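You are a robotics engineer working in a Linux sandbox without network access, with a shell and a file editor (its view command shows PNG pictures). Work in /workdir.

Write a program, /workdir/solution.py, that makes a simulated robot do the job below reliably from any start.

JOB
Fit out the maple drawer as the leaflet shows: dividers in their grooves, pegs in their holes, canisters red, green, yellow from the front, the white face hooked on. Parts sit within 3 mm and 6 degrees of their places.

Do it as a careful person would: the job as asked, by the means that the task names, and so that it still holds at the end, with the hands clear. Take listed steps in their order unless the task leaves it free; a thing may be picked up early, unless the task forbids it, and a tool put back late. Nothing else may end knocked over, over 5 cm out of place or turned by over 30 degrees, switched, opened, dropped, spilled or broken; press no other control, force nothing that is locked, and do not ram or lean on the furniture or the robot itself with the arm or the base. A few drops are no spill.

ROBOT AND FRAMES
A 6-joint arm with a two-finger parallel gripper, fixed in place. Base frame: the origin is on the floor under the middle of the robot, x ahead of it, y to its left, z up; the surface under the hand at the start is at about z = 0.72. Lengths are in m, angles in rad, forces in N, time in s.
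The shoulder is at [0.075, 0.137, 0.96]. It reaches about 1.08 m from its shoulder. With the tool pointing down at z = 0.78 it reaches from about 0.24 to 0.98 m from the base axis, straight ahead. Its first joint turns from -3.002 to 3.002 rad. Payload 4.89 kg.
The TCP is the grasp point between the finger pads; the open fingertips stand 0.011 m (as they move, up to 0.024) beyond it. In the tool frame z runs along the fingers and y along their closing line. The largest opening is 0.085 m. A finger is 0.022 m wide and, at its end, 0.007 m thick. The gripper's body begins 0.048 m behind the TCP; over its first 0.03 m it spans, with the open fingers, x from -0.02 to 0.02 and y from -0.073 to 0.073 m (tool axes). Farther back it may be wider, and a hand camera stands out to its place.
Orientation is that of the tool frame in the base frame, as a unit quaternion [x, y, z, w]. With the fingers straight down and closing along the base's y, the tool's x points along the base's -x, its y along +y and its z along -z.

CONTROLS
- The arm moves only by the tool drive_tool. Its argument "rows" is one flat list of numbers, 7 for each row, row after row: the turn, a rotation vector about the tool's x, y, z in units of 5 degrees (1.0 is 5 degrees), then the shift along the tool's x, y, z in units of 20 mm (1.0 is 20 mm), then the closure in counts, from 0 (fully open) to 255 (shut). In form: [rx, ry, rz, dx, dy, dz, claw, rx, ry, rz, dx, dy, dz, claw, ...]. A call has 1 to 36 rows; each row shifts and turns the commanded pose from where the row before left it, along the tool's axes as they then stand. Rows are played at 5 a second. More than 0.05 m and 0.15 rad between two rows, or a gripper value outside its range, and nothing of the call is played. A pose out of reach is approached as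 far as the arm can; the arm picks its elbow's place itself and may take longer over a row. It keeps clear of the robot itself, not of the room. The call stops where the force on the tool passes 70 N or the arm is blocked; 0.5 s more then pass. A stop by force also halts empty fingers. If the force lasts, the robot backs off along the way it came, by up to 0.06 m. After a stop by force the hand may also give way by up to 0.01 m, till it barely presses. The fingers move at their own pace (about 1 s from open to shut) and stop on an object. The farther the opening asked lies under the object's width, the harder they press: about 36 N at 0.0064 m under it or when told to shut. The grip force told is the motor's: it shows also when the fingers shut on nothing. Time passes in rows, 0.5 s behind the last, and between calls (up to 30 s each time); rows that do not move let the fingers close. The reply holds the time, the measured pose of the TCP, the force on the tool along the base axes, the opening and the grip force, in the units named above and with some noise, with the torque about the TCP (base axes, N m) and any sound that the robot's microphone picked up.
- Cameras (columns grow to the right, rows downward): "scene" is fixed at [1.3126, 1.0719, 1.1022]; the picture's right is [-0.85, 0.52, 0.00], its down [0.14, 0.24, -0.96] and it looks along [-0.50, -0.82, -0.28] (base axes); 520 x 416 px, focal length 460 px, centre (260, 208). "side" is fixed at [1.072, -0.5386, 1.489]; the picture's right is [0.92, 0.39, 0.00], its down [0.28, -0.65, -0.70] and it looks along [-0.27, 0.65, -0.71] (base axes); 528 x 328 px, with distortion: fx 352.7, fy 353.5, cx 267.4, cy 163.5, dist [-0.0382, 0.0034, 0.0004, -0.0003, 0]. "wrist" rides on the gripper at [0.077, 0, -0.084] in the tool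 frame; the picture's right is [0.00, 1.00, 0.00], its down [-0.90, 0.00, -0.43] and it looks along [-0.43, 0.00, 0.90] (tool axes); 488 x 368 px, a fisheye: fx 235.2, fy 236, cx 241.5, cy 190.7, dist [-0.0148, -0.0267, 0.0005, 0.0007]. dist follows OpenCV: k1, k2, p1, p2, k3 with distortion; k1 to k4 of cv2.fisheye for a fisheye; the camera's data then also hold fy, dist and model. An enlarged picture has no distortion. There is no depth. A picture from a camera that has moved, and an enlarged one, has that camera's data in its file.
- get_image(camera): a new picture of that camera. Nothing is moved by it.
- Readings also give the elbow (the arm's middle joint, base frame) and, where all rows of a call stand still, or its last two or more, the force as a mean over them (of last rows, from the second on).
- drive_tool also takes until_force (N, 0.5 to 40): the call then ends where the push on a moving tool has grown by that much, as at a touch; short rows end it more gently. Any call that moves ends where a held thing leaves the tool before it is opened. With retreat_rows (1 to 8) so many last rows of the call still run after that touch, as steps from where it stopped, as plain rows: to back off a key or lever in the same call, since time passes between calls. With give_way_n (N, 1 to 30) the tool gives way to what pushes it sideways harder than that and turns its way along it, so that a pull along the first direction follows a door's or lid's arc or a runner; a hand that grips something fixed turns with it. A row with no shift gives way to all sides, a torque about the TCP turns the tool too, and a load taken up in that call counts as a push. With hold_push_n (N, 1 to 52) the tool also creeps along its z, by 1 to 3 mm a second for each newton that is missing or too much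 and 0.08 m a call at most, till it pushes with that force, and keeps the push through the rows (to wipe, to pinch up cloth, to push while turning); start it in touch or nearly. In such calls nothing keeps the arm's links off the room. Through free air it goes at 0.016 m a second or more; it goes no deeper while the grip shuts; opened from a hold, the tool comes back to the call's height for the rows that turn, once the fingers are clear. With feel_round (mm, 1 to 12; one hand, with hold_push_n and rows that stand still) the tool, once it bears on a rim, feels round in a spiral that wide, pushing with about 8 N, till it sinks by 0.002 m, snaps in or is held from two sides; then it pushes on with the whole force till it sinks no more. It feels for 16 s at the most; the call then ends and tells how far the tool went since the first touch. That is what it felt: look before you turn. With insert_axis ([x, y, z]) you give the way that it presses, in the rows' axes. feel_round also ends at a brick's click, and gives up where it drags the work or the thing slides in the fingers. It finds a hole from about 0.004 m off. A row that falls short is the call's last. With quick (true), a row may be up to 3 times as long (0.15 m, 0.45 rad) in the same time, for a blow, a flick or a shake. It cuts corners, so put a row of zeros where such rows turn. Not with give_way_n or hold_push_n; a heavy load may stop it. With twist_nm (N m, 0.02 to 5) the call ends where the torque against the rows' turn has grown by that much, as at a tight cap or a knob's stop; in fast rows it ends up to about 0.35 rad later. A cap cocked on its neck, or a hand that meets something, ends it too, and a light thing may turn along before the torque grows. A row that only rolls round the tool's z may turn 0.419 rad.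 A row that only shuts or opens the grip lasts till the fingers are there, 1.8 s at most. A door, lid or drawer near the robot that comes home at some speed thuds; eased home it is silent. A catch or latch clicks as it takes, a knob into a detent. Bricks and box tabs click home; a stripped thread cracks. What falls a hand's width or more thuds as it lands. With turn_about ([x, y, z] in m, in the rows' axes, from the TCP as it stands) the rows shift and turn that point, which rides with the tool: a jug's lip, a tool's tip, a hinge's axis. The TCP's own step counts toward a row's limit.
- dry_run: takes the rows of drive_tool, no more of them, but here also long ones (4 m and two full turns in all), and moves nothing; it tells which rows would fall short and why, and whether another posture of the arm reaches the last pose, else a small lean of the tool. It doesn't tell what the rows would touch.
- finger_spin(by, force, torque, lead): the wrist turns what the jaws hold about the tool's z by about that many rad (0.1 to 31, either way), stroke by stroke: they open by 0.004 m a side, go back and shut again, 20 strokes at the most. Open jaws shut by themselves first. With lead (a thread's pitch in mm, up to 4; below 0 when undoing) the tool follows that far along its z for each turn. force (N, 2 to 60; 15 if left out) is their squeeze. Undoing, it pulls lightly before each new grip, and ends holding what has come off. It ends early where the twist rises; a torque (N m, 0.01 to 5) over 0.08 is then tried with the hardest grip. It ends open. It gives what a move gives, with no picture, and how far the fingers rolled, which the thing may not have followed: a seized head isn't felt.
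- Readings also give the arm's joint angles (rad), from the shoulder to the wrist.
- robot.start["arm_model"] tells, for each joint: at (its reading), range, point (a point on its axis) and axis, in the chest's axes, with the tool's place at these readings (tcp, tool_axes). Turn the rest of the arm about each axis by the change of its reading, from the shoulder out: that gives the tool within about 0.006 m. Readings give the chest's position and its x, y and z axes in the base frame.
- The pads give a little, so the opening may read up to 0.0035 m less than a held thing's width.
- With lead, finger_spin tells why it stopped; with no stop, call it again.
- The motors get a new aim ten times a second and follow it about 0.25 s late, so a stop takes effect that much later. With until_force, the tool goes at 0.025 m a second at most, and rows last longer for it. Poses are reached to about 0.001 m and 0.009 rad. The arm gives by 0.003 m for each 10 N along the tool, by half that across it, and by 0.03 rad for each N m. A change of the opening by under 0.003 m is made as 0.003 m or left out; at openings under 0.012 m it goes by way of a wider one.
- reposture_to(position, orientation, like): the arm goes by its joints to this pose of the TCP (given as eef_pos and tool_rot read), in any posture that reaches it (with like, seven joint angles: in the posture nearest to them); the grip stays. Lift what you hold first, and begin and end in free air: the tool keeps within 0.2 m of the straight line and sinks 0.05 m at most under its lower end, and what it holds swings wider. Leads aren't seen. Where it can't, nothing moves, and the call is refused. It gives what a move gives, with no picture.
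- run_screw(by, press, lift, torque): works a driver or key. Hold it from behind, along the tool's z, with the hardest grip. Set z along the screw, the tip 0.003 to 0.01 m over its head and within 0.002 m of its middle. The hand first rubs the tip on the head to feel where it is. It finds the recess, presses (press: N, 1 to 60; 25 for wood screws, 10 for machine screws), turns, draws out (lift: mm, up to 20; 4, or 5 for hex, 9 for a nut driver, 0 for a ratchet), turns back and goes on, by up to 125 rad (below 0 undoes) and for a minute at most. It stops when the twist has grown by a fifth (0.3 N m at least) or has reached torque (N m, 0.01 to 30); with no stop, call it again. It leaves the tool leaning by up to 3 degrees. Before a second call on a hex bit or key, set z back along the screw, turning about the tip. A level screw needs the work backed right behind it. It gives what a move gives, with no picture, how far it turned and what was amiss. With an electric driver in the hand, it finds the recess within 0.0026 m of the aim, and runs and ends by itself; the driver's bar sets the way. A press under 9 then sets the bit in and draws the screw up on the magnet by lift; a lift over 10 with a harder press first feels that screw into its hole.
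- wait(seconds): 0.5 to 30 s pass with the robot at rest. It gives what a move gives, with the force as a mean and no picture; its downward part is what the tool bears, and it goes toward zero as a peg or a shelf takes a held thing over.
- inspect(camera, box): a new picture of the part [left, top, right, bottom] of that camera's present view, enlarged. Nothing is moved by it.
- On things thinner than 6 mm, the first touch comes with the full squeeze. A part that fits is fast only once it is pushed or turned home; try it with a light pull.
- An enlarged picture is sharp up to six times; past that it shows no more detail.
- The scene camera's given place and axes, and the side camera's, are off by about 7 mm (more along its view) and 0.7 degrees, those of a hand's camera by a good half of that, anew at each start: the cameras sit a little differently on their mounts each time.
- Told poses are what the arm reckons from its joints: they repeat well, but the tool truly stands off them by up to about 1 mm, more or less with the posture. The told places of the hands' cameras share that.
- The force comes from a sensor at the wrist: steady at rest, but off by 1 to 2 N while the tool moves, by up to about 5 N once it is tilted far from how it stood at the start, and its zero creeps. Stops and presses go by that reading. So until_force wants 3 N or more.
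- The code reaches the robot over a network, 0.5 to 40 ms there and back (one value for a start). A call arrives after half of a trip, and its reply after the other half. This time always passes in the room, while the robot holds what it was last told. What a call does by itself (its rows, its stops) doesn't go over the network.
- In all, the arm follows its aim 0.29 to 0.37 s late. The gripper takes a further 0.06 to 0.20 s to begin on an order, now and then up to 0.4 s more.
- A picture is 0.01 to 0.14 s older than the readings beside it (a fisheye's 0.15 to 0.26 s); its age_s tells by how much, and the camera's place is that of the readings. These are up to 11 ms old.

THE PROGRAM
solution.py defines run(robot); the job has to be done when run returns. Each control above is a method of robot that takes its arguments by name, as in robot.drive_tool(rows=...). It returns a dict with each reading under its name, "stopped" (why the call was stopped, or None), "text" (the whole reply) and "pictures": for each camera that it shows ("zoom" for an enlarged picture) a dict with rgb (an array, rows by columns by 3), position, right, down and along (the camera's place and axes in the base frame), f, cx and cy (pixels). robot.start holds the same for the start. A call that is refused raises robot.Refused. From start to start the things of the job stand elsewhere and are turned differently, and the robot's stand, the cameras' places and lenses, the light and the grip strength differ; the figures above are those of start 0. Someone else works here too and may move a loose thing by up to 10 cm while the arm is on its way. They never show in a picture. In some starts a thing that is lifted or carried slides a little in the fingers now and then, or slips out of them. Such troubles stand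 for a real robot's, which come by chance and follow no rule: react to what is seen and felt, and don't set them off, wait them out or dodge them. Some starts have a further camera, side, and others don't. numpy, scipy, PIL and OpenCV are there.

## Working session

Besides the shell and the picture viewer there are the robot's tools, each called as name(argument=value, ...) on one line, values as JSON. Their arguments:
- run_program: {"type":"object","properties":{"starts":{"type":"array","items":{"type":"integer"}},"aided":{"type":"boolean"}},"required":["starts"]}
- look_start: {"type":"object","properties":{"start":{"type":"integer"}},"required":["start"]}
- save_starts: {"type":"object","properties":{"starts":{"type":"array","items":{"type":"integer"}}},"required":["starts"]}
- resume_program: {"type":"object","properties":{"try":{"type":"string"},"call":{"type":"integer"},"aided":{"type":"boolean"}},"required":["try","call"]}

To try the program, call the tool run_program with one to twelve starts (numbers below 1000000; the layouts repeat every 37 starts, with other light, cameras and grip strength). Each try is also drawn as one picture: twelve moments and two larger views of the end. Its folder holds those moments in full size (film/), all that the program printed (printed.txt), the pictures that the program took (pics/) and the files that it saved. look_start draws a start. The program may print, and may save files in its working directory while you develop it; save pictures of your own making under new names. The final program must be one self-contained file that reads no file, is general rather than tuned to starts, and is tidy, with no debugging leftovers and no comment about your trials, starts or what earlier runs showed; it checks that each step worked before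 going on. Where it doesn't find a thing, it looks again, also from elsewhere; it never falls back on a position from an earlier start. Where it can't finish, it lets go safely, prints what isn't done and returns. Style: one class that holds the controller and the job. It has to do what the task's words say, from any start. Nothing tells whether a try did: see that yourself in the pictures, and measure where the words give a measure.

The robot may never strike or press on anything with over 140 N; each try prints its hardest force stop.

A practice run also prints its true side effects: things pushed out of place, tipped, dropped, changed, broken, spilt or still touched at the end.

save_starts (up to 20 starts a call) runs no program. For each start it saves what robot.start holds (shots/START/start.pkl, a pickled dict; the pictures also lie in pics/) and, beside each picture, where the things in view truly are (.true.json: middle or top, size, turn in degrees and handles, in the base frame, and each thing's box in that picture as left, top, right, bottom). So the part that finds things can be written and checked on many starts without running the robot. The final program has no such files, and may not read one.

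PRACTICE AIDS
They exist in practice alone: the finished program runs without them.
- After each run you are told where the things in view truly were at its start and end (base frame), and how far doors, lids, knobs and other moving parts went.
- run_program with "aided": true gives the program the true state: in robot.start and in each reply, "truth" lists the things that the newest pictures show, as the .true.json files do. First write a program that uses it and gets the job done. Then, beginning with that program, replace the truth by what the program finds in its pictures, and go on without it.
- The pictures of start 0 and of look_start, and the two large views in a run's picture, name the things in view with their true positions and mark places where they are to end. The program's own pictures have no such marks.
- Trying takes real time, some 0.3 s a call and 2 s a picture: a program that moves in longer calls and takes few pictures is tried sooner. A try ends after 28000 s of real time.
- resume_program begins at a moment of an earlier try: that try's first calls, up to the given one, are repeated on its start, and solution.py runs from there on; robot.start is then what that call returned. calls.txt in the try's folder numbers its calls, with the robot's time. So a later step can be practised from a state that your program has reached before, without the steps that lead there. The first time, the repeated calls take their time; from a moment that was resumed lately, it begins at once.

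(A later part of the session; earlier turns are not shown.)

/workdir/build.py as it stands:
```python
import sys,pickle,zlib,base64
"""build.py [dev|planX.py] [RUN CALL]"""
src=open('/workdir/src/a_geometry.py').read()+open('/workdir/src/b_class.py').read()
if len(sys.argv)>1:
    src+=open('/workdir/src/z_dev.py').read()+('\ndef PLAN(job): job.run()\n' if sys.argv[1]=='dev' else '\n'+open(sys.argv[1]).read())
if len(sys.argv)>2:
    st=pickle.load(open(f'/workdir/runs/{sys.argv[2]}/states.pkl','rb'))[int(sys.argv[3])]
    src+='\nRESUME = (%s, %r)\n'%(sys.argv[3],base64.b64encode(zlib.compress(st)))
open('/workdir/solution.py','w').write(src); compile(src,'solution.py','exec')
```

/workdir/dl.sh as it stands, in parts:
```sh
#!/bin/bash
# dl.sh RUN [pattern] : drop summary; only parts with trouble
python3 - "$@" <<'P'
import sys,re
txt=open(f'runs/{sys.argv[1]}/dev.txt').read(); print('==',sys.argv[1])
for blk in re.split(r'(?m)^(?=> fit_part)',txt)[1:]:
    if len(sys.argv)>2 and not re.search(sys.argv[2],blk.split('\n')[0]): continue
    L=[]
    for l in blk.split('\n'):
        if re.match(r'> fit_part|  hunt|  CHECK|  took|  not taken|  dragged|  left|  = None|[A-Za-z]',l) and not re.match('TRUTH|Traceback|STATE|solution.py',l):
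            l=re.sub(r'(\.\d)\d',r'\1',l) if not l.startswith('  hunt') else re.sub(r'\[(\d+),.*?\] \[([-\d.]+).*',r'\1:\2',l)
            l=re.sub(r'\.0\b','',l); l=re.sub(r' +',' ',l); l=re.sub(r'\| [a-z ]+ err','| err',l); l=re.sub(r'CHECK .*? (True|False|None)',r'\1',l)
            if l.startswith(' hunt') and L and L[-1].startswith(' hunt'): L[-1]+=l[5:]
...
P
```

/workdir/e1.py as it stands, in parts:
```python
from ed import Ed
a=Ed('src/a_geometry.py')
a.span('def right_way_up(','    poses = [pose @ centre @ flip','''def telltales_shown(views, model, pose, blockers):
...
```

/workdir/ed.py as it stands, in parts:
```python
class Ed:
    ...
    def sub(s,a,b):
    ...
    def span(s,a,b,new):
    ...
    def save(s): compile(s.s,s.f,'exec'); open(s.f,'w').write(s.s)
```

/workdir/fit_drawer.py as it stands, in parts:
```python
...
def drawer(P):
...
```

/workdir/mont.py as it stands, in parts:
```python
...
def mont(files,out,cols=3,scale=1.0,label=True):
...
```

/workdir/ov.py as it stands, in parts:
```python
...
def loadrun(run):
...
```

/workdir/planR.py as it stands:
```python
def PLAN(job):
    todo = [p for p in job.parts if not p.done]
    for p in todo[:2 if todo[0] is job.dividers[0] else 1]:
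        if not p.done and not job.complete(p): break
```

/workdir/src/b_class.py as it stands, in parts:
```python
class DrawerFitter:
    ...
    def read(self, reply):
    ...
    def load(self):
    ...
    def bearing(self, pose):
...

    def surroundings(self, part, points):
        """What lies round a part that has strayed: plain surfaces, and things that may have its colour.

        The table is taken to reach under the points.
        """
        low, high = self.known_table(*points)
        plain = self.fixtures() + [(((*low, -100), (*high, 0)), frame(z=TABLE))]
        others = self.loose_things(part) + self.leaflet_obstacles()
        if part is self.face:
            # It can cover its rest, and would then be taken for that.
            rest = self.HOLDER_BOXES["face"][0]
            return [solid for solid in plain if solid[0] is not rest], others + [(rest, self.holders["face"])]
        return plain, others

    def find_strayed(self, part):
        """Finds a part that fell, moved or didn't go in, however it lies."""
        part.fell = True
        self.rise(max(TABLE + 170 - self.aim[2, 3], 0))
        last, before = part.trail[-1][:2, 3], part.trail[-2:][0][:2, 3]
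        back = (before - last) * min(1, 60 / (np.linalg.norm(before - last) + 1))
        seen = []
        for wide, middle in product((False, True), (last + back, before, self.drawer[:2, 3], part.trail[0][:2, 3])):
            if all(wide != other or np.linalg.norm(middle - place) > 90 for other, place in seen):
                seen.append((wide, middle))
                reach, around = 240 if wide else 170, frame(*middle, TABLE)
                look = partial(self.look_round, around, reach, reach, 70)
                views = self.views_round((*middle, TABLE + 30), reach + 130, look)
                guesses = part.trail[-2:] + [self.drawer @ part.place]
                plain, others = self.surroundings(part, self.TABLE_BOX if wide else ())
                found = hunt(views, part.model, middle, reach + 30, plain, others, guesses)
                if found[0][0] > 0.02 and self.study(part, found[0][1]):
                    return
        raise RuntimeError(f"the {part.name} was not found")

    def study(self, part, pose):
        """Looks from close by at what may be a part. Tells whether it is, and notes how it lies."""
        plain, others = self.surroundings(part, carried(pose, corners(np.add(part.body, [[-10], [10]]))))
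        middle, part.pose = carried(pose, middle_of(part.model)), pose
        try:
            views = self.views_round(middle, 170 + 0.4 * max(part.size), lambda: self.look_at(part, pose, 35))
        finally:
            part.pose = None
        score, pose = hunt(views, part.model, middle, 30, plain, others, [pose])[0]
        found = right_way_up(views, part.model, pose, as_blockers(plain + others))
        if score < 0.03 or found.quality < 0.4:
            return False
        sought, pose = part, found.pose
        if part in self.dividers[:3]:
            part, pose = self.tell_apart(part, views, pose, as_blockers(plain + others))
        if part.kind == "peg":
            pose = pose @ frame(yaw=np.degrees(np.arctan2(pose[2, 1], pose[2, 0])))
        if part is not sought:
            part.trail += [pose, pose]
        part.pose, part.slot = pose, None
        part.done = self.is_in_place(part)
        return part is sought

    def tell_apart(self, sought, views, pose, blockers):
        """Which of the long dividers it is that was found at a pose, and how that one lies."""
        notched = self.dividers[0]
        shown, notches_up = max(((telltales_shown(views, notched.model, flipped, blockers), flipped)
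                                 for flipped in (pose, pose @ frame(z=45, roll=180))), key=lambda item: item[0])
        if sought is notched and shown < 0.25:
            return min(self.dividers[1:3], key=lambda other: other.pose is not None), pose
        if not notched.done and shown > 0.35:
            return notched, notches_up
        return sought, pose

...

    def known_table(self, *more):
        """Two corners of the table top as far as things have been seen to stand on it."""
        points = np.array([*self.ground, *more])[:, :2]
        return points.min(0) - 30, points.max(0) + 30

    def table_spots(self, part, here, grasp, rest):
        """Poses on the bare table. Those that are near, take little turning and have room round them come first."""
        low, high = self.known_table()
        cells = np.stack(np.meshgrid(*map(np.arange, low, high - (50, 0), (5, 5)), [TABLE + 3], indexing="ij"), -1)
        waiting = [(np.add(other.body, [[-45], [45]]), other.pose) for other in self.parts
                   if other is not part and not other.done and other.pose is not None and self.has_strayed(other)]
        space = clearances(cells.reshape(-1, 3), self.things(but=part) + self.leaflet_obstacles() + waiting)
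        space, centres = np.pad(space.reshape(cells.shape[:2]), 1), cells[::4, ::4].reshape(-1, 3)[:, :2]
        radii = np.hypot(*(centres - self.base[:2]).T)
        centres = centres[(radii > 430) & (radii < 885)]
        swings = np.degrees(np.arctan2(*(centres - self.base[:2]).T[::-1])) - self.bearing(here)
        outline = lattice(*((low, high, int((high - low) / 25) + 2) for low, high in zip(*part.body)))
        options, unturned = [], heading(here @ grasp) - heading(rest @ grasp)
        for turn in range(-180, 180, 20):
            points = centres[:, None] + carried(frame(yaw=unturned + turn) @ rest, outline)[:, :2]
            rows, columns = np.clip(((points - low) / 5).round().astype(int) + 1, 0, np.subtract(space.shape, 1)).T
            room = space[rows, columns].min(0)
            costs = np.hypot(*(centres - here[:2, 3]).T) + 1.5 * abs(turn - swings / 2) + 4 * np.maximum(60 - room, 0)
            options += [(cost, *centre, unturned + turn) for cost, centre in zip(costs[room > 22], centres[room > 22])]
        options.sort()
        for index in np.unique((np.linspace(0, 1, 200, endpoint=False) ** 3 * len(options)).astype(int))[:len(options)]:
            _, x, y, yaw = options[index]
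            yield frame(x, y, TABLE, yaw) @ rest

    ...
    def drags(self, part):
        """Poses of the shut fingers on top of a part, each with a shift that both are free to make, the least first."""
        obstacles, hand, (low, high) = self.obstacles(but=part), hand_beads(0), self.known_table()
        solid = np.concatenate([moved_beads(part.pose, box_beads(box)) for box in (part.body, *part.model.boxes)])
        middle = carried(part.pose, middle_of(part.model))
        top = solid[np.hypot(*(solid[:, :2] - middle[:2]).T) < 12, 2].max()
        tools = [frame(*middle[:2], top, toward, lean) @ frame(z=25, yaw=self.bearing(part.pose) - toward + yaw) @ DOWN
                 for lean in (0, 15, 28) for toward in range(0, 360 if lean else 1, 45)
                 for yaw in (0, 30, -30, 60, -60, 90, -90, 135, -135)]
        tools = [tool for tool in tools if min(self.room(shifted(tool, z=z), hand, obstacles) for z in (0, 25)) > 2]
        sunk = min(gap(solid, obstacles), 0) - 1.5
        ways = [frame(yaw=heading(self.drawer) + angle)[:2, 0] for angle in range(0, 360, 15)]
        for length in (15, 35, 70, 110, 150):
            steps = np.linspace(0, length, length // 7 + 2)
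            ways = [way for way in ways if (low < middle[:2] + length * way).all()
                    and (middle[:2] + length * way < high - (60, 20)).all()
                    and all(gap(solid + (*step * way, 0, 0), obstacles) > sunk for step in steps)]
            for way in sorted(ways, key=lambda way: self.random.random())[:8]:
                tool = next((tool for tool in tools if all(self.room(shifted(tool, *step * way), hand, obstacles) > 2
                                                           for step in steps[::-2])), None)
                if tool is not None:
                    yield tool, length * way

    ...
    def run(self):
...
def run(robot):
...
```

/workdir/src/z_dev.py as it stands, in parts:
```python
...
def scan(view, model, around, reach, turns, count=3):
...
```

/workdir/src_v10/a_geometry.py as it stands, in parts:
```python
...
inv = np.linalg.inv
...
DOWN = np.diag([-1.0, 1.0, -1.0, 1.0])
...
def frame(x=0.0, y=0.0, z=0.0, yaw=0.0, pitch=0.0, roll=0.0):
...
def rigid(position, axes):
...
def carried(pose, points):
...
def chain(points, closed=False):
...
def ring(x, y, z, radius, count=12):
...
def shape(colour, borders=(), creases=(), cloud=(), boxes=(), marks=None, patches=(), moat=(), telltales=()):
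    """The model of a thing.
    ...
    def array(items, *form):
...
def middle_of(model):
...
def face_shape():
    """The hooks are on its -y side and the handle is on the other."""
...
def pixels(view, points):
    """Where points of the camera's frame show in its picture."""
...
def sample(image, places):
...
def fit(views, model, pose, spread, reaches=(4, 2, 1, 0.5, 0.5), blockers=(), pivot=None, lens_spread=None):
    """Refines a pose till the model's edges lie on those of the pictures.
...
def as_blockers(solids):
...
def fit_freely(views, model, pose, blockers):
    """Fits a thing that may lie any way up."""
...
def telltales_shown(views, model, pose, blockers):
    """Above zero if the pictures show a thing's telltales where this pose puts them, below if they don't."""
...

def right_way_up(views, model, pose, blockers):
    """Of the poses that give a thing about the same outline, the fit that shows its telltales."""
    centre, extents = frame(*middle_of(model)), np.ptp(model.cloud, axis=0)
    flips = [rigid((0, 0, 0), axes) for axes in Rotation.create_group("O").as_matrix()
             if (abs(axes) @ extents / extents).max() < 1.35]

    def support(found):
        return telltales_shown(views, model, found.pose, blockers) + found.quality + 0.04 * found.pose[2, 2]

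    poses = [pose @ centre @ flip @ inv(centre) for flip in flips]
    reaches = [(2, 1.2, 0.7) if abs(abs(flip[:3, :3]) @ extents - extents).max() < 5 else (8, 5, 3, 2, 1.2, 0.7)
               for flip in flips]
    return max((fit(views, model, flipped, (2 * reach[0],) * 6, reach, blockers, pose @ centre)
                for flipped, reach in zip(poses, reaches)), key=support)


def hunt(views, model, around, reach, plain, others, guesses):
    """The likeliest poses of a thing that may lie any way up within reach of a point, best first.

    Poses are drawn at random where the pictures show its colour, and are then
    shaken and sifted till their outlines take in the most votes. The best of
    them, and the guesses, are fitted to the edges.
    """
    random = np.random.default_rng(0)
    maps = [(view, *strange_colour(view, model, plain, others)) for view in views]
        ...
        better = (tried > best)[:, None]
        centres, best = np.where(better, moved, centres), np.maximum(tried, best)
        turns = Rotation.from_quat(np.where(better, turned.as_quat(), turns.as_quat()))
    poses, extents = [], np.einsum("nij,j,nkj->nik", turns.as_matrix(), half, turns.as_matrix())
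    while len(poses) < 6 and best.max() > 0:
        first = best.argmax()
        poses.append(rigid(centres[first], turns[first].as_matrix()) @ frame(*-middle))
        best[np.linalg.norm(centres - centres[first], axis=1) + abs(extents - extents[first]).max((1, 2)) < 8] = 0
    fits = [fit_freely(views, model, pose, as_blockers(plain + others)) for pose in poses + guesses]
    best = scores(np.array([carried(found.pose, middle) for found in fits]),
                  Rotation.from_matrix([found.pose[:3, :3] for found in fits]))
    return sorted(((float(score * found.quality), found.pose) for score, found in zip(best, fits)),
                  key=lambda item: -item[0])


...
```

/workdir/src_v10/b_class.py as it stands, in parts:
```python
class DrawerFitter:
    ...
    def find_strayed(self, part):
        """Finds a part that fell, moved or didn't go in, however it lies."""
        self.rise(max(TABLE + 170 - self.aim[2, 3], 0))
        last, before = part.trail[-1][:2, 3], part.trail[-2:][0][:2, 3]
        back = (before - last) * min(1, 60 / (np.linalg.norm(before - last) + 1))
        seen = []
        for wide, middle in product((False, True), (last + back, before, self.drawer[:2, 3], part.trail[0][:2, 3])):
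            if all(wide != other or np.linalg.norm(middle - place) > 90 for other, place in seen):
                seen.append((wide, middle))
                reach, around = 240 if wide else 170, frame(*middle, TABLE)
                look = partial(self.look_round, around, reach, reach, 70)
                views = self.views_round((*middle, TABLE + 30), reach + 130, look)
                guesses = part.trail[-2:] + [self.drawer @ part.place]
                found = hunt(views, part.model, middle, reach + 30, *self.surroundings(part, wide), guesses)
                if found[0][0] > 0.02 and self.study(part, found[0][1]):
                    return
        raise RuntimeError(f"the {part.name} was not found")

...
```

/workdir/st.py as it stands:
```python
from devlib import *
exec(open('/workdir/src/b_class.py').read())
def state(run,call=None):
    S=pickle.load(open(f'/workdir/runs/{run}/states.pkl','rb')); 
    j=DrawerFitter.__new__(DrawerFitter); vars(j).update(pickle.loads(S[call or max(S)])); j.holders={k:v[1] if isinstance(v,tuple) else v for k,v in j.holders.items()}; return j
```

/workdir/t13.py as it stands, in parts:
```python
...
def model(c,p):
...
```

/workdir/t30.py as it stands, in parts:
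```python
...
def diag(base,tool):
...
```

```bash
cd /workdir; export OMP_NUM_THREADS=1 OPENBLAS_NUM_THREADS=1; cat > /tmp/e.py <<'E'
import sys; sys.path.insert(0,'/workdir')
from ed import Ed
old=open('src_v10/b_class.py').read()
def part(a,b): i=old.index(a); return old[i:old.index(b,i)]
e=Ed('src/b_class.py')
e.span("    def surroundings(","    def find_strayed(",part("    def surroundings(","    def find_strayed("))
e.span("    def known_table(","    def table_spots(",part("    def known_table(","    def table_spots("))
e.span("    def study(","    def tell_apart(",part("    def study(","    def tell_apart("))
e.sub('''                plain, others = self.surroundings(part, self.TABLE_BOX if wide else ())
                found = hunt(views, part.model, middle, reach + 30, plain, others, guesses)
''','''                found = hunt(views, part.model, middle, reach + 30, *self.surroundings(part, wide), guesses)
''')
e.span('''        middle = carried(part.pose, middle_of(part.model))
        top = solid[''','''        tools = [tool for tool in tools if min(''','''        middle, tools = carried(part.pose, middle_of(part.model)), []
        length_way = max(part.size) * part.pose[:2, np.argmax(part.size)]
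        for spot in (middle[:2] + share * length_way for share in (0, 0.3, -0.3)):
            top = solid[np.hypot(*(solid[:, :2] - spot).T) < 12, 2].max()
            tools += [frame(*spot, top, toward, lean) @ frame(z=25, yaw=self.bearing(part.pose) - toward + yaw) @ DOWN
                      for lean in (0, 15, 28, 40) for toward in range(0, 360 if lean else 1, 45)
                      for yaw in (0, 30, -30, 60, -60, 90, -90, 135, -135)]
''')
e.save()
e=Ed('src/a_geometry.py')
e.span("def right_way_up(","def hunt(",'''def flips(model):
    """The turns about its middle that leave a thing with about the same outline."""
    centre, extents = frame(*middle_of(model)), np.ptp(model.cloud, axis=0)
    return [centre @ rigid((0, 0, 0), axes) @ inv(centre) for axes in Rotation.create_group("O").as_matrix()
            if (abs(axes) @ extents / extents).max() < 1.35]


def right_way_up(views, model, pose, blockers):
    """Of the poses that give a thing about the same outline, the fit that shows its telltales."""
    centre, extents = pose @ frame(*middle_of(model)), np.ptp(model.cloud, axis=0)

    def flipped(flip):
        reaches = (2, 1.2, 0.7) if abs(abs(flip[:3, :3]) @ extents - extents).max() < 5 else (8, 5, 3, 2, 1.2, 0.7)
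        return fit(views, model, pose @ flip, (2 * reaches[0],) * 6, reaches, blockers, centre)

    def support(found):
        return telltales_shown(views, model, found.pose, blockers) + found.quality + 0.04 * found.pose[2, 2]

    return max(map(flipped, flips(model)), key=support)


''')
e.sub('''    fits = [fit_freely(views, model, pose, as_blockers(plain + others)) for pose in poses + guesses]
''','''    blockers = as_blockers(plain + others)
    fits = [fit_freely(views, model, pose, blockers) for pose in poses + guesses]
''')
e.sub('''    return sorted(((float(score * found.quality)''','''    if model.colour == "white":
        # White hardly stands out from a light table, so the telltales count as well.
        best += [max(0, *(telltales_shown(views, model, found.pose @ flip, blockers) for flip in flips(model)))
                 for found in fits]
    return sorted(((float(score * found.quality)''')
e.save()
E
python3 /tmp/e.py; cat > t38.py <<'E'
"""re-run logged hunts"""
from st import *
from ov import loadrun
import re,glob
from multiprocessing import Pool
def job(run):
    if '> find_strayed white face' not in open(f'runs/{run}/dev.txt').read(): return []
    LOG,PICS,view=loadrun(run); out=[]; model=face_shape()
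    for e in LOG:
        if e['kind']!='hunt' or e['model']['colour']!='white' or e['all'][0][0]>.9: continue
        r=hunt([view(d) for d in e['views']],model,*e['args'])
        c=lambda P:carried(P,middle_of(model)); half=np.ptp(model.cloud,axis=0)/2; ext=lambda P:P[:3,:3]@np.diag(half)@P[:3,:3].T
        d=np.linalg.norm(c(r[0][1])-c(e['out']))+abs(ext(r[0][1])-ext(e['out'])).max()
        out.append('%s:%d r%d %.2f>%.2f d%.0f %s'%(run[:3]+'_'+run[9:],e['views'][0]['n'],e['args'][1],e['all'][0][0],r[0][0],d,np.round(c(r[0][1])).astype(int)))
    return out
runs=[f.split('/')[1] for f in sorted(glob.glob('runs/0[23][0-9]_start*/states.pkl'))]
with Pool(2) as P: print(*sum(P.map(job,runs,1),[]),sep='\n')
E
python3 t38.py 2>&1 | tail -44
```

```text
026_52:810 r200 0.00>0.29 d189 [758 429 761]
026_52:818 r200 -0.01>-0.01 d0 [779 269 868]
026_52:826 r200 0.01>0.01 d0 [934 371 764]
026_52:834 r270 0.01>0.01 d0 [518 392 772]
026_52:842 r270 0.01>0.26 d349 [757 429 762]
026_52:850 r270 0.01>0.01 d0 [599 397 742]
026_52:859 r200 -0.01>-0.01 d0 [884 173 754]
026_52:867 r200 0.00>0.00 d0 [959 405 811]
026_52:875 r200 0.01>0.01 d0 [862 407 767]
026_52:883 r270 0.01>0.01 d0 [525 376 775]
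026_52:891 r270 0.02>0.12 d326 [757 430 762]
026_52:899 r270 0.01>0.01 d0 [563 402 753]
034_40:885 r200 0.39>0.45 d0 [881 382 732]
034_40:907 r200 0.66>0.90 d0 [878 384 750]
034_40:932 r200 0.66>0.91 d0 [879 384 750]
034_40:954 r200 0.69>0.97 d0 [879 384 750]
034_40:976 r200 0.67>0.93 d0 [878 384 750]
034_40:998 r200 0.69>0.93 d0 [879 384 750]
034_40:1020 r200 0.67>0.93 d0 [878 384 750]
034_40:1045 r200 0.70>0.94 d0 [878 384 750]
034_40:1067 r200 0.66>0.91 d0 [878 384 750]
034_40:1089 r200 0.67>0.92 d0 [878 384 750]
034_40:1114 r200 0.68>0.93 d0 [878 384 750]
034_40:1139 r200 0.64>0.91 d0 [878 384 750]
034_44:423 r200 0.87>1.18 d0 [698 440 751]
034_44:445 r200 0.87>1.12 d0 [698 440 750]
034_44:467 r200 0.89>1.14 d0 [698 440 750]
034_44:511 r200 0.90>1.16 d0 [698 440 750]
034_44:591 r200 0.53>0.95 d0 [405 520 742]
034_44:634 r200 0.49>0.90 d0 [404 520 743]
034_44:667 r200 0.58>1.00 d0 [403 522 742]
034_48:545 r200 0.08>0.08 d0 [814 311 746]
034_48:553 r30 0.06>0.06 d0 [813 315 753]
034_48:561 r200 0.01>0.01 d0 [757 307 757]
034_48:569 r200 0.08>0.08 d0 [763 297 750]
034_48:577 r30 0.05>0.23 d0 [817 297 750]
034_48:661 r200 0.16>0.52 d0 [985  77 774]
034_48:669 r30 0.33>0.70 d0 [985  77 774]
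034_57:732 r200 0.05>0.45 d0 [741 479 765]
034_57:740 r30 0.20>0.54 d0 [741 479 765]
034_57:755 r200 0.03>0.42 d0 [741 479 765]
034_57:763 r30 0.22>0.58 d0 [741 479 765]
034_57:824 r200 0.15>0.51 d0 [934 175 775]
034_57:832 r30 0.36>0.67 d104 [934 174 774]
```

```bash
cd /workdir; for s in 40 44; do ./dl.sh 034_start$s "face" 70 | grep -v hunt | sed 's/| err.*//' | cut -c1-100; done
```

```text
== 034_start40
> fit_part white face t1639
 took cost 0 open 40 slant 0 grip (0 0 90|0 0 0) rest False
white face: DROPPED
 True rel [ 13. 304. 30.] tilt 119 
 dragged (878.2 384.3 788.2|-156.9 0 -180) [-0. 15.]
 True rel [ 13. 304. 30.] tilt 119 
 dragged (873.7 388.8 787.1|-156.2 5.5 -166) [17. 30.]
 True rel [ 13. 304. 31.] tilt 119 
 dragged (878.3 384.2 788.5|-156.9 0 180) [-4. 14.]
 True rel [ 14. 304. 31.] tilt 119 
 dragged (878.4 384.2 788.3|-156.9 0 180) [-4. 14.]
 True rel [ 13. 304. 30.] tilt 119 
 dragged (878.2 384.2 788.2|-156.9 0 -180) [-0. 15.]
 True rel [ 13. 304. 30.] tilt 119 
 dragged (878.3 384.3 788.1|-156.9 0 180) [-4. 14.]
 True rel [ 14. 304. 31.] tilt 119 
 dragged (878.4 384.3 788.4|-156.9 0 -180) [-0. 35.]
 True rel [ 14. 304. 30.] tilt 119 
 dragged (878.5 384.2 788.1|-156.9 0 -180) [-4. 14.]
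 True rel [ 14. 304. 30.] tilt 119 
 dragged (878.4 384.3 788|-156.9 0 180) [-0. 15.]
 True rel [ 14. 304. 31.] tilt 119 
 dragged (873.8 388.8 787.5|-156.2 5.5 -166) [17. 30.]
 True rel [ 14. 304. 30.] tilt 119 
 dragged (873.8 388.7 787.3|-156.2 5.5 -166) [ 9. 34.]
 True rel [ 14. 304. 31.] tilt 119 
 took cost 74 open 32 slant 61 grip (-119 0 -13.1|-0 0 180) rest (0 34.4 66.1|0 0 130)
 left (707.3 467.2 786.1|10 0 130)
 None rel [-151. 353. 38.] tilt 130 
 True rel [-155. 374. 23.] tilt 73 
 took cost 50 open 53 slant 45 grip (0 16.9 93.2|0 0 -28) rest False
white face: the white face did not go in
 left (693.4 73.3 720|-89.9 0 0)
 None rel [-171. -7. 45.] tilt 0 
 took cost 7 open 40 slant 0 grip (0 0 90|0 0 0) rest False ...
== 034_start44
> fit_part white face t709
 took cost 0 open 40 slant 0 grip (0 0 90|0 0 0) rest False
white face: DROPPED
 True rel [-20. 311. 30.] tilt 119 
 dragged (697.1 440.2 788.2|-148 0 -180) [13. 7.]
 True rel [-20. 311. 30.] tilt 119 
 dragged (697.1 440.2 788.5|-148 0 -180) [13. 7.]
 True rel [-20. 311. 30.] tilt 119 
 dragged (697.4 440.3 788.4|-148 0 -180) [11. 11.]
 True rel [-20. 310. 30.] tilt 119 
 dragged (697.2 440 788.4|-148.1 0 -180) [ 4. -15.]
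 True rel [-20. 311. 30.] tilt 119 
 took cost 68 open 32 slant 61 grip (119 -0 -14.6|-0 0 180) rest (0 34.4 66.1|0 0 130)
 left (485.6 467.9 786.1|31.4 0 130)
 None rel [-214. 308. 38.] tilt 130 
 True rel [-233. 340. 22.] tilt 107 
 dragged (484.9 470.9 800.1|-135.9 0 -180) [34. -9.]
 True rel [-233. 340. 22.] tilt 107 
 dragged (485 471.1 800.2|-135.9 0 -180) [-106. 29.]
 True rel [-314. 389. 23.] tilt 107 
 dragged (404.1 520 800.2|-127.2 0 -180) [ 74. -130.]
 True rel [-315. 390. 23.] tilt 108 
 dragged (403.3 520.7 800.3|-127.1 0 180) [106. 28.]
 True rel [-315. 390. 23.] tilt 73 
 took cost 50 open 53 slant 45 grip (0 16.9 93.2|0 0 -28) rest False ...
```

```bash
cd /workdir; export OMP_NUM_THREADS=1 OPENBLAS_NUM_THREADS=1; grep -A1 STATE runs/034_start53/dev.txt | tail -5; grep -A1 STATE runs/034_start57/dev.txt | grep -B1 -E "find_strayed white" ; python3 build.py planR.py 034_start53 $(grep -B1 "find_strayed green" runs/034_start53/dev.txt | grep STATE | head -1 | cut -d' ' -f2)
```

```text
STATE 577
> fit_part green canister t1020
--
STATE 584
> find_strayed green canister t1034
STATE 729
> find_strayed white face t1327
--
STATE 752
> find_strayed white face t1375
--
STATE 821
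> find_strayed white face t1511
```

resume_program(try="034_start53", call=584, aided=true)

```text
start 53: the program ran to its end; ended at 2730 s after 786 calls; force stops 0; side effects: none; picture: runs/035_start53/film.png
truly, at the start (base frame, m): long notched divider middle [0.875, -0.071, 0.748], turned 107.0 degrees; long plain divider middle [0.863, -0.033, 0.748], turned 107.0 degrees; long plain divider middle [0.886, -0.109, 0.748], turned 107.0 degrees; short notched divider middle [0.91, -0.186, 0.748], turned 107.0 degrees; short notched divider middle [0.898, -0.148, 0.748], turned 107.0 degrees; walnut cup peg middle [0.676, -0.229, 0.759], turned 68.0 degrees; walnut cup peg middle [0.632, -0.211, 0.759], turned 68.0 degrees; walnut cup peg middle [0.697, -0.178, 0.759], turned 68.0 degrees; walnut cup peg middle [0.652, -0.16, 0.759], turned 68.0 degrees; walnut cup peg middle [0.717, -0.127, 0.759], turned 68.0 degrees; walnut cup peg middle [0.673, -0.109, 0.759], turned 68.0 degrees; red canister middle [0.812, 0.569, 0.754], turned 76.0 degrees; green canister middle [0.628, 0.585, 0.754], turned 106.0 degrees; yellow canister middle [0.941, 0.588, 0.754], turned 85.0 degrees; white drawer face middle [0.769, 0.483, 0.771], turned -180.0 degrees; peg block middle [0.675, -0.169, 0.728], turned 68.0 degrees
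truly, at the end (base frame, m): long notched divider middle [0.816, 0.087, 0.75], turned 90.0 degrees; long plain divider middle [0.817, 0.152, 0.75], turned 90.0 degrees; long plain divider middle [0.816, 0.216, 0.75], turned 90.0 degrees; short notched divider middle [0.85, 0.087, 0.75], turned 0.0 degrees; short notched divider middle [0.782, 0.087, 0.75], turned 0.0 degrees; walnut cup peg middle [0.743, 0.294, 0.765], turned 37.0 degrees; walnut cup peg middle [0.816, 0.248, 0.763], turned 91.0 degrees; walnut cup peg middle [0.76, 0.239, 0.765], turned 76.0 degrees; walnut cup peg middle [0.816, 0.302, 0.763], turned 94.0 degrees; walnut cup peg middle [0.877, 0.303, 0.763], turned 176.0 degrees; walnut cup peg middle [0.878, 0.249, 0.763], turned 81.0 degrees; red canister middle [0.882, 0.185, 0.762], turned 90.0 degrees; green canister middle [0.817, 0.185, 0.762], turned 90.0 degrees; yellow canister middle [0.941, 0.588, 0.754], turned 85.0 degrees; white drawer face middle [0.769, 0.483, 0.771], turned -180.0 degrees; white tube bulb middle [0.695, -0.46, 0.775], turned 90.0 degrees
peg 5: the peg 5 was not found
peg 5: the peg 5 was not found
peg 5: the peg 5 was not found
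peg 5: the peg 5 was not found
peg 5: the peg 5 was not found
peg 5: the peg 5 was not found

END t2730 real 2369 done xxxxxxxxx-xxx--
```

```bash
cd /workdir; awk '/look_over/,0' runs/035_start53/dev.txt | grep -E "^> (look_over|fit_part|study)|  = |hunt|CHECK|took|not taken|flip|^peg|until_force|stopped" | cut -c1-150 | head -48
```

```text
> look_over peg 1 t1093
  = True q0.58 (-0.19 -0.02 -0.02|-0.00 0.02 -0.01)
> fit_part peg 2 t1095
> look_over peg 2 t1095
  = True q0.49 (-0.72 -0.32 -0.75|0.00 0.03 0.01)
> fit_part peg 3 t1096
> look_over peg 3 t1096
  = False q0.28 (-0.80 -0.37 1.19|0.00 -0.03 -0.01)
  hunt [626, 628, 630, 632] [0.12, 0.12, 0.12, 0.12] (816.73 248.39 730.98|16.15 -1.02 -0.55) 3s
> study peg 3 t1110
  hunt [634, 636, 638, 640] [0.06, 0.05, 0.05, 0.05] (815.55 248.80 730.14|14.42 0.21 0.15) 3s
  flip q0.37 (815.56 248.79 730.14|-165.76 -0.20 -0.14)
  CHECK peg 3 False rel [-0. 69. 44.] tilt 1 | walnut cup peg err [ 0.1 -0.5  1. ] tilt 0
  hunt [642, 644, 646, 648] [0.01, 0.01, 0.01, 0.0] (590.64 24.06 749.86|159.63 28.37 -17.62) 3s
  hunt [650, 652, 654, 656] [0.07, 0.07, 0.05, 0.05] (1058.82 302.82 722.82|179.88 37.24 83.77) 3s
> study peg 3 t1160
  hunt [658, 660, 662] [0.06, 0.05, 0.05, 0.04] (1074.13 351.22 779.46|-81.78 8.15 136.63) 3s
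  flip q0.07 (1074.06 350.06 779.51|16.01 42.95 -168.59)
  CHECK peg 3 False rel [241. 155.   5.] tilt 85 | walnut cup peg err [179.7  32.6 -37.3] tilt 0
  hunt [664, 666, 668, 670] [0.17, 0.13, 0.1, 0.09] (379.83 -157.49 826.95|-0.32 19.06 71.78) 3s
> study peg 3 t1191
  hunt [672, 674, 676, 678] [0.17, 0.15, 0.13, 0.06] (332.67 -191.86 758.50|-1.63 1.09 82.77) 3s
  flip q0.12 (332.41 -192.06 757.93|-98.81 81.98 -7.47)
  CHECK peg 3 False rel [-435. -367.  116.] tilt 73 | walnut cup peg err [-371.  -428.9   70.7] tilt 17
peg 3: the peg 3 was not found
  hunt [681, 683, 685, 687] [0.07, 0.06, 0.06, 0.06] (745.53 324.51 804.78|74.39 20.05 167.07) 3s
> study peg 3 t1228
  hunt [689, 691, 693, 695] [0.06, 0.05, 0.04, 0.03] (755.33 300.30 734.70|117.07 20.51 1.59) 3s
  flip q0.49 (755.32 300.36 734.72|-153.29 -1.52 20.46)
  CHECK peg 3 True rel [-65. 131.  45.] tilt 21 | walnut cup peg err [ 0.9 -1.  -0.4] tilt 20
  #697 t1282.8 17r until_force=3 [755.7 312.5 822.1] F [-1.4, -1.0, 0.1] T [0.13, -0.21, 0.01] w0.0 stopped in row 11: the force on the tool changed b
  #699 t1285.9 6r until_force=15 [739.2 308.5 820.6] F [-0.65, -0.48, 0.9] T [0.18, -0.09, -0.03] w0.0 
  #700 t1286.9 7r until_force=3 [739.2 308.6 820.4] F [-0.9, -0.7, -0.7] T [0.11, -0.17, -0.02] w0.0 stopped in row 2: the force on the tool changed b
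  #702 t1289.9 6r until_force=15 [723.5 304.1 821.5] F [1.97, 0.21, 6.55] T [0.15, -0.15, -0.02] w0.0 
  hunt [706, 708, 710, 712] [0.08, 0.07, 0.07, 0.06] (721.96 342.64 782.61|15.12 -36.19 127.74) 3s
> study peg 3 t1303
  hunt [714, 716, 718, 720] [0.07, 0.06, 0.05, 0.05] (723.42 325.77 798.85|52.21 -0.27 146.75) 3s
  flip q0.47 (756.01 301.14 736.46|-40.70 -32.95 2.14)
  CHECK peg 3 True rel [-75. 132.  44.] tilt 33 | walnut cup peg err [ 0.6 -0.1  0.1] tilt 33
  #722 t1358.3 17r until_force=3 [739.2 319.9 820.2] F [-0.7, -1.4, 0.7] T [0.21, -0.1, 0.08] w0.0 stopped in row 11: the force on the tool changed by
  #724 t1361.4 6r until_force=15 [739.5 302.4 822.5] F [-3.16, -0.37, 8.26] T [0.15, -0.04, 0.08] w0.0 
  #725 t1363.2 6r until_force=15 [740.2 283.3 820.5] F [-1.84, -2.09, 5.54] T [0.06, -0.06, 0.09] w0.0 
  #726 t1365.0 6r until_force=15 [740.3 264.5 817.7] F [-0.67, -0.3, -0.01] T [0.04, -0.11, 0.04] w0.0 
  #727 t1367.2 8r until_force=3 [740.  264.7 796.5] F [-0.7, -0.7, -0.1] T [0.09, -0.1, 0.06] w0.0 
  #729 t1370.3 6r until_force=15 [740.5 246.9 793.4] F [-0.65, -0.62, -0.36] T [0.03, -0.08, 0.06] w0.0 
  #730 t1371.1 1r until_force=3 [740.4 246.8 796.6] F [-0.3, -0.7, -0.2] T [0.12, -0.06, 0.05] w0.0 
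  #732 t1374.2 6r until_force=15 [740.6 229.7 796. ] F [-1.46, 4.05, 4.54] T [0.11, -0.17, 0.06] w0.0 
  #733 t1375.7 6r until_force=15 [741.6 218.5 799. ] F [-0.3, -0.6, 1.6] T [0.08, -0.15, 0.07] w0.0 stopped in row 5: the force on the tool changed by
```

```bash
cd /workdir; export OMP_NUM_THREADS=1 OPENBLAS_NUM_THREADS=1; cat pv.py; python3 - <<'E'
from ov import loadrun
LOG,PICS,view=loadrun('035_start53'); print(sorted(PICS)[:30])
E
python3 pv.py 035_start53 619 621 623 626 628 630 636 638
```

```text
"""pv.py RUN n... : raw pictures of a dev run"""
import pickle,sys,cv2
from mont import mont
LOG,PICS=pickle.load(open(f'runs/{sys.argv[1]}/log.pkl','rb'))
ims=[]
for n in sys.argv[2:]:
    im=cv2.resize(cv2.imdecode(PICS[int(n)],1)[:,:,::-1],(400,400),interpolation=cv2.INTER_AREA); cv2.putText(im,n,(3,20),0,.7,(0,255,255),2); ims.append(im)
mont(ims,'view/a.png',min(len(ims),5))
[587, 589, 591, 593, 595, 597, 599, 601, 603, 609, 610, 617, 619, 621, 623, 626, 628, 630, 632, 634, 636, 638, 640, 642, 644, 646, 648, 650, 652, 654]
```

View /workdir/view/a.png

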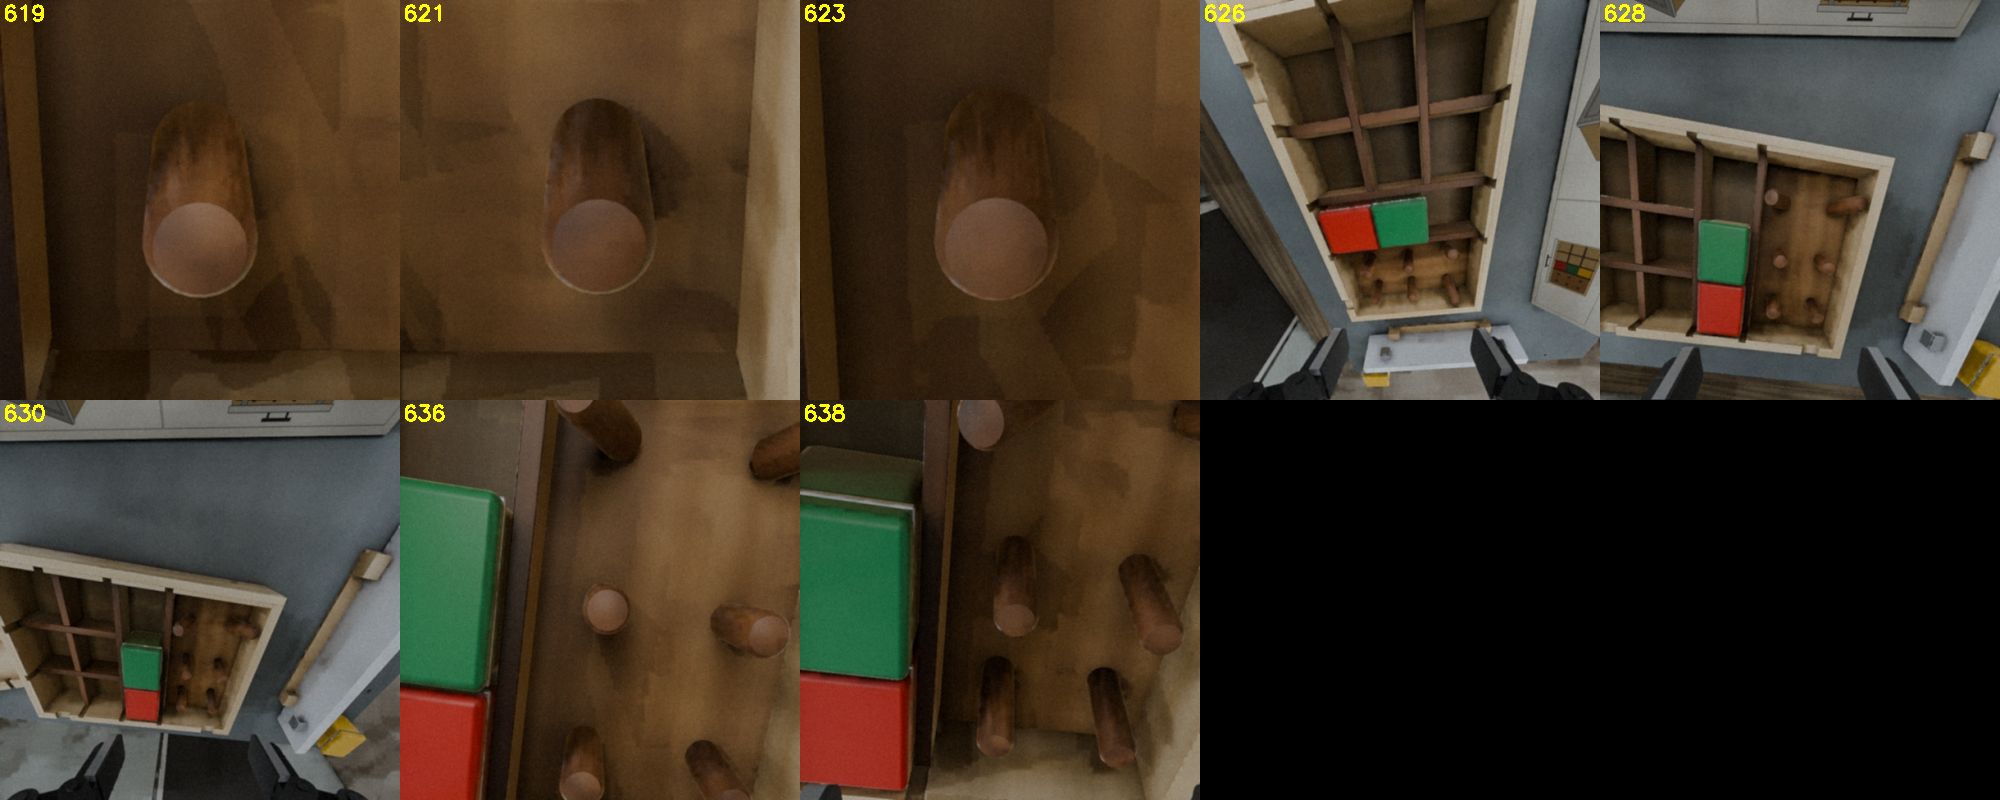

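```bash
cd /workdir; export OMP_NUM_THREADS=1 OPENBLAS_NUM_THREADS=1; cat > t41.py <<'E'
from st import *
from ov import loadrun
run='035_start53'; LOG,PICS,view=loadrun(run); S=pickle.load(open(f'runs/{run}/states.pkl','rb')); j=state(run,min(k for k in S if k>616))
V={d['n']:d for e in LOG for d in e['views']}
top=shape('walnut',marks=chain(ring(0,0,66,6.8,12),closed=True),patches=ring(0,0,66,4,4))
for n in (619,621,623,634,636,638,640,689,691,693,695):
    v=view(V[n]); row=''
    for i,p in enumerate(j.pegs):
        home=j.drawer@p.place; c=pixels(v,carried(inv(v.camera)@home,(0,0,66)))
        if not((c>.15*len(v.image)).all() and (c<.85*len(v.image)).all()): continue
        for m in (p.model,top):
            r=scan(v,m,home,32,0,2); row+=' p%d %.2f%s/%.2f'%(i+1,r[0][0],np.round((r[0][1]-home)[:2,3]).astype(int),r[1][0])
        row+=' |'
    print(n,'h%.0f'%(v.camera[2,3]-795),row)
E
python3 t41.py
```

```text
619 h172  p1 0.68[0 0]/0.61 p1 0.72[0 0]/0.61 |
621 h172  p2 0.51[ 9 12]/0.50 p2 0.56[-14  -1]/0.46 |
623 h172  p3 0.72[ 0 -1]/0.48 p3 0.73[ 0 -1]/0.48 |
634 h159  p2 0.42[-1  0]/0.40 p2 0.42[-1  0]/0.40 | p3 0.68[  0 -22]/0.61 p3 0.69[  0 -22]/0.61 | p4 0.57[0 0]/0.41 p4 0.57[0 0]/0.40 |
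636 h181  p3 0.51[11  5]/0.32 p3 0.68[-1 -1]/0.51 |
638 h158  p3 0.73[-1 -1]/0.65 p3 0.73[-1 -1]/0.65 |
640 h159  p3 0.61[-1 -1]/0.59 p3 0.59[-11  21]/0.47 | p4 0.59[-1 -2]/0.57 p4 0.56[-11 -32]/0.56 |
689 h159  p5 0.59[-5  5]/0.41 p5 0.58[-5  5]/0.41 | p6 0.44[-20 -14]/0.42 p6 0.47[ -1 -21]/0.44 |
691 h181  p6 0.45[0 2]/0.45 p6 0.45[-9 16]/0.45 |
693 h158  p4 0.51[10  2]/0.46 p4 0.51[10  2]/0.46 | p6 0.64[22 -2]/0.48 p6 0.64[21 -5]/0.49 |
695 h158  p4 0.70[-29 -18]/0.68 p4 0.70[-29 -18]/0.63 | p5 0.37[ 9 -1]/0.35 p5 0.38[ 9 -1]/0.37 | p6 0.55[-14 -21]/0.39 p6 0.55[-14 -21]/0.46 |
```

```bash
cd /workdir; export OMP_NUM_THREADS=1 OPENBLAS_NUM_THREADS=1; cat > t42.py <<'E'
from st import *
from ov import loadrun
from mont import mont
def tops(views,around,reach,step=0.5):
    axis=np.arange(-reach-10,reach+10.1,step); grid=carried(around,np.stack(np.broadcast_arrays(axis[None],axis[:,None],0),-1)); total=0; flats=[]
    for view in views:
        places=pixels(view,carried(inv(view.camera),grid))
        flat=cv2.GaussianBlur(sample(view.image,places),(0,0),1.0); flats.append(flat)
        tone=np.log(flat+6); n=int(10/step)
        at=lambda x,y:tone[n+round(y/step):len(axis)-n+round(y/step),n+round(x/step):len(axis)-n+round(x/step)]
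        pink=lambda t:t[...,2]+t[...,0]-2*t[...,1]
        votes=[np.clip((pink(at(*i[:2]))-pink(at(*o[:2])))/0.08,-1,1) for i,o in zip(ring(0,0,0,5,16),ring(0,0,0,9,16))]
        total=total+np.mean(votes,0)/len(views)
    r,c=np.unravel_index(total.argmax(),total.shape)
    return total,(np.array([c,r])*step-reach),flats
if __name__=='__main__':
  ims=[]
  for run,ns,k0 in (('035_start53',(634,636,638,640),616),('035_start53',(689,691,693,695),616),('035_start53',(626,628,630,632),616),('034_start53',(595,597,599,601),583)):
    LOG,PICS,view=loadrun(run); S=pickle.load(open(f'runs/{run}/states.pkl','rb')); j=state(run,min(k for k in S if k>k0))
    V={d['n']:d for e in LOG for d in e['views']}; vs=[view(V[n]) for n in ns]
    total,off,flats=tops(vs,j.drawer@frame(0,96,75),95)
    f=np.log(flats[1]+6); pk=f[...,2]+f[...,0]-2*f[...,1]
    ims+=[cv2.resize(cv2.cvtColor(np.uint8(np.clip(128+400*(pk-np.median(pk)),0,255))[20:-20,20:-20],cv2.COLOR_GRAY2BGR),(300,300)),cv2.resize(cv2.cvtColor(np.uint8(np.clip(total*255,0,255)),cv2.COLOR_GRAY2BGR),(300,300))]
    row=''
    for p in j.pegs:
        t,off,_=tops(vs,j.drawer@p.place@frame(z=66),30); row+=' %.2f/%.2f%s'%(t[57:64,57:64].max(),t.max(),off)
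    print(ns[0],row)
  mont(ims,'view/a.png',4)
E
python3 t42.py
```

```text
634  0.84/0.88[ 0.  -2.5] 0.70/0.70[-1.5  0.5] 0.99/0.99[-1.5  0. ] 0.99/0.99[ 1. -1.] 0.19/0.79[ -1.5 -18.5] 0.39/0.45[ 1. -8.]
689  0.14/0.32[-8. 22.] 0.52/0.52[-2. -1.] 0.34/0.45[-7.  -1.5] 0.81/0.82[-0.5 -2. ] 0.03/0.55[-14.5 -10.5] 0.07/0.93[-7. 18.]
626  0.88/0.88[-0.5 -2.5] 0.91/0.91[-1.5 -1.5] 0.86/0.86[-1.  -1.5] 0.96/0.96[ 0. -1.] -0.09/0.91[  0.5 -18.5] 0.01/0.89[-8.  16.5]
595  0.93/0.93[-0.5 -1.5] 0.97/0.97[-0.5 -1. ] 0.88/0.88[-1.  -0.5] 0.85/0.99[4.5 1. ] -0.12/0.87[  0.5 -19.5] 0.25/0.91[-7.5 18.5]
```

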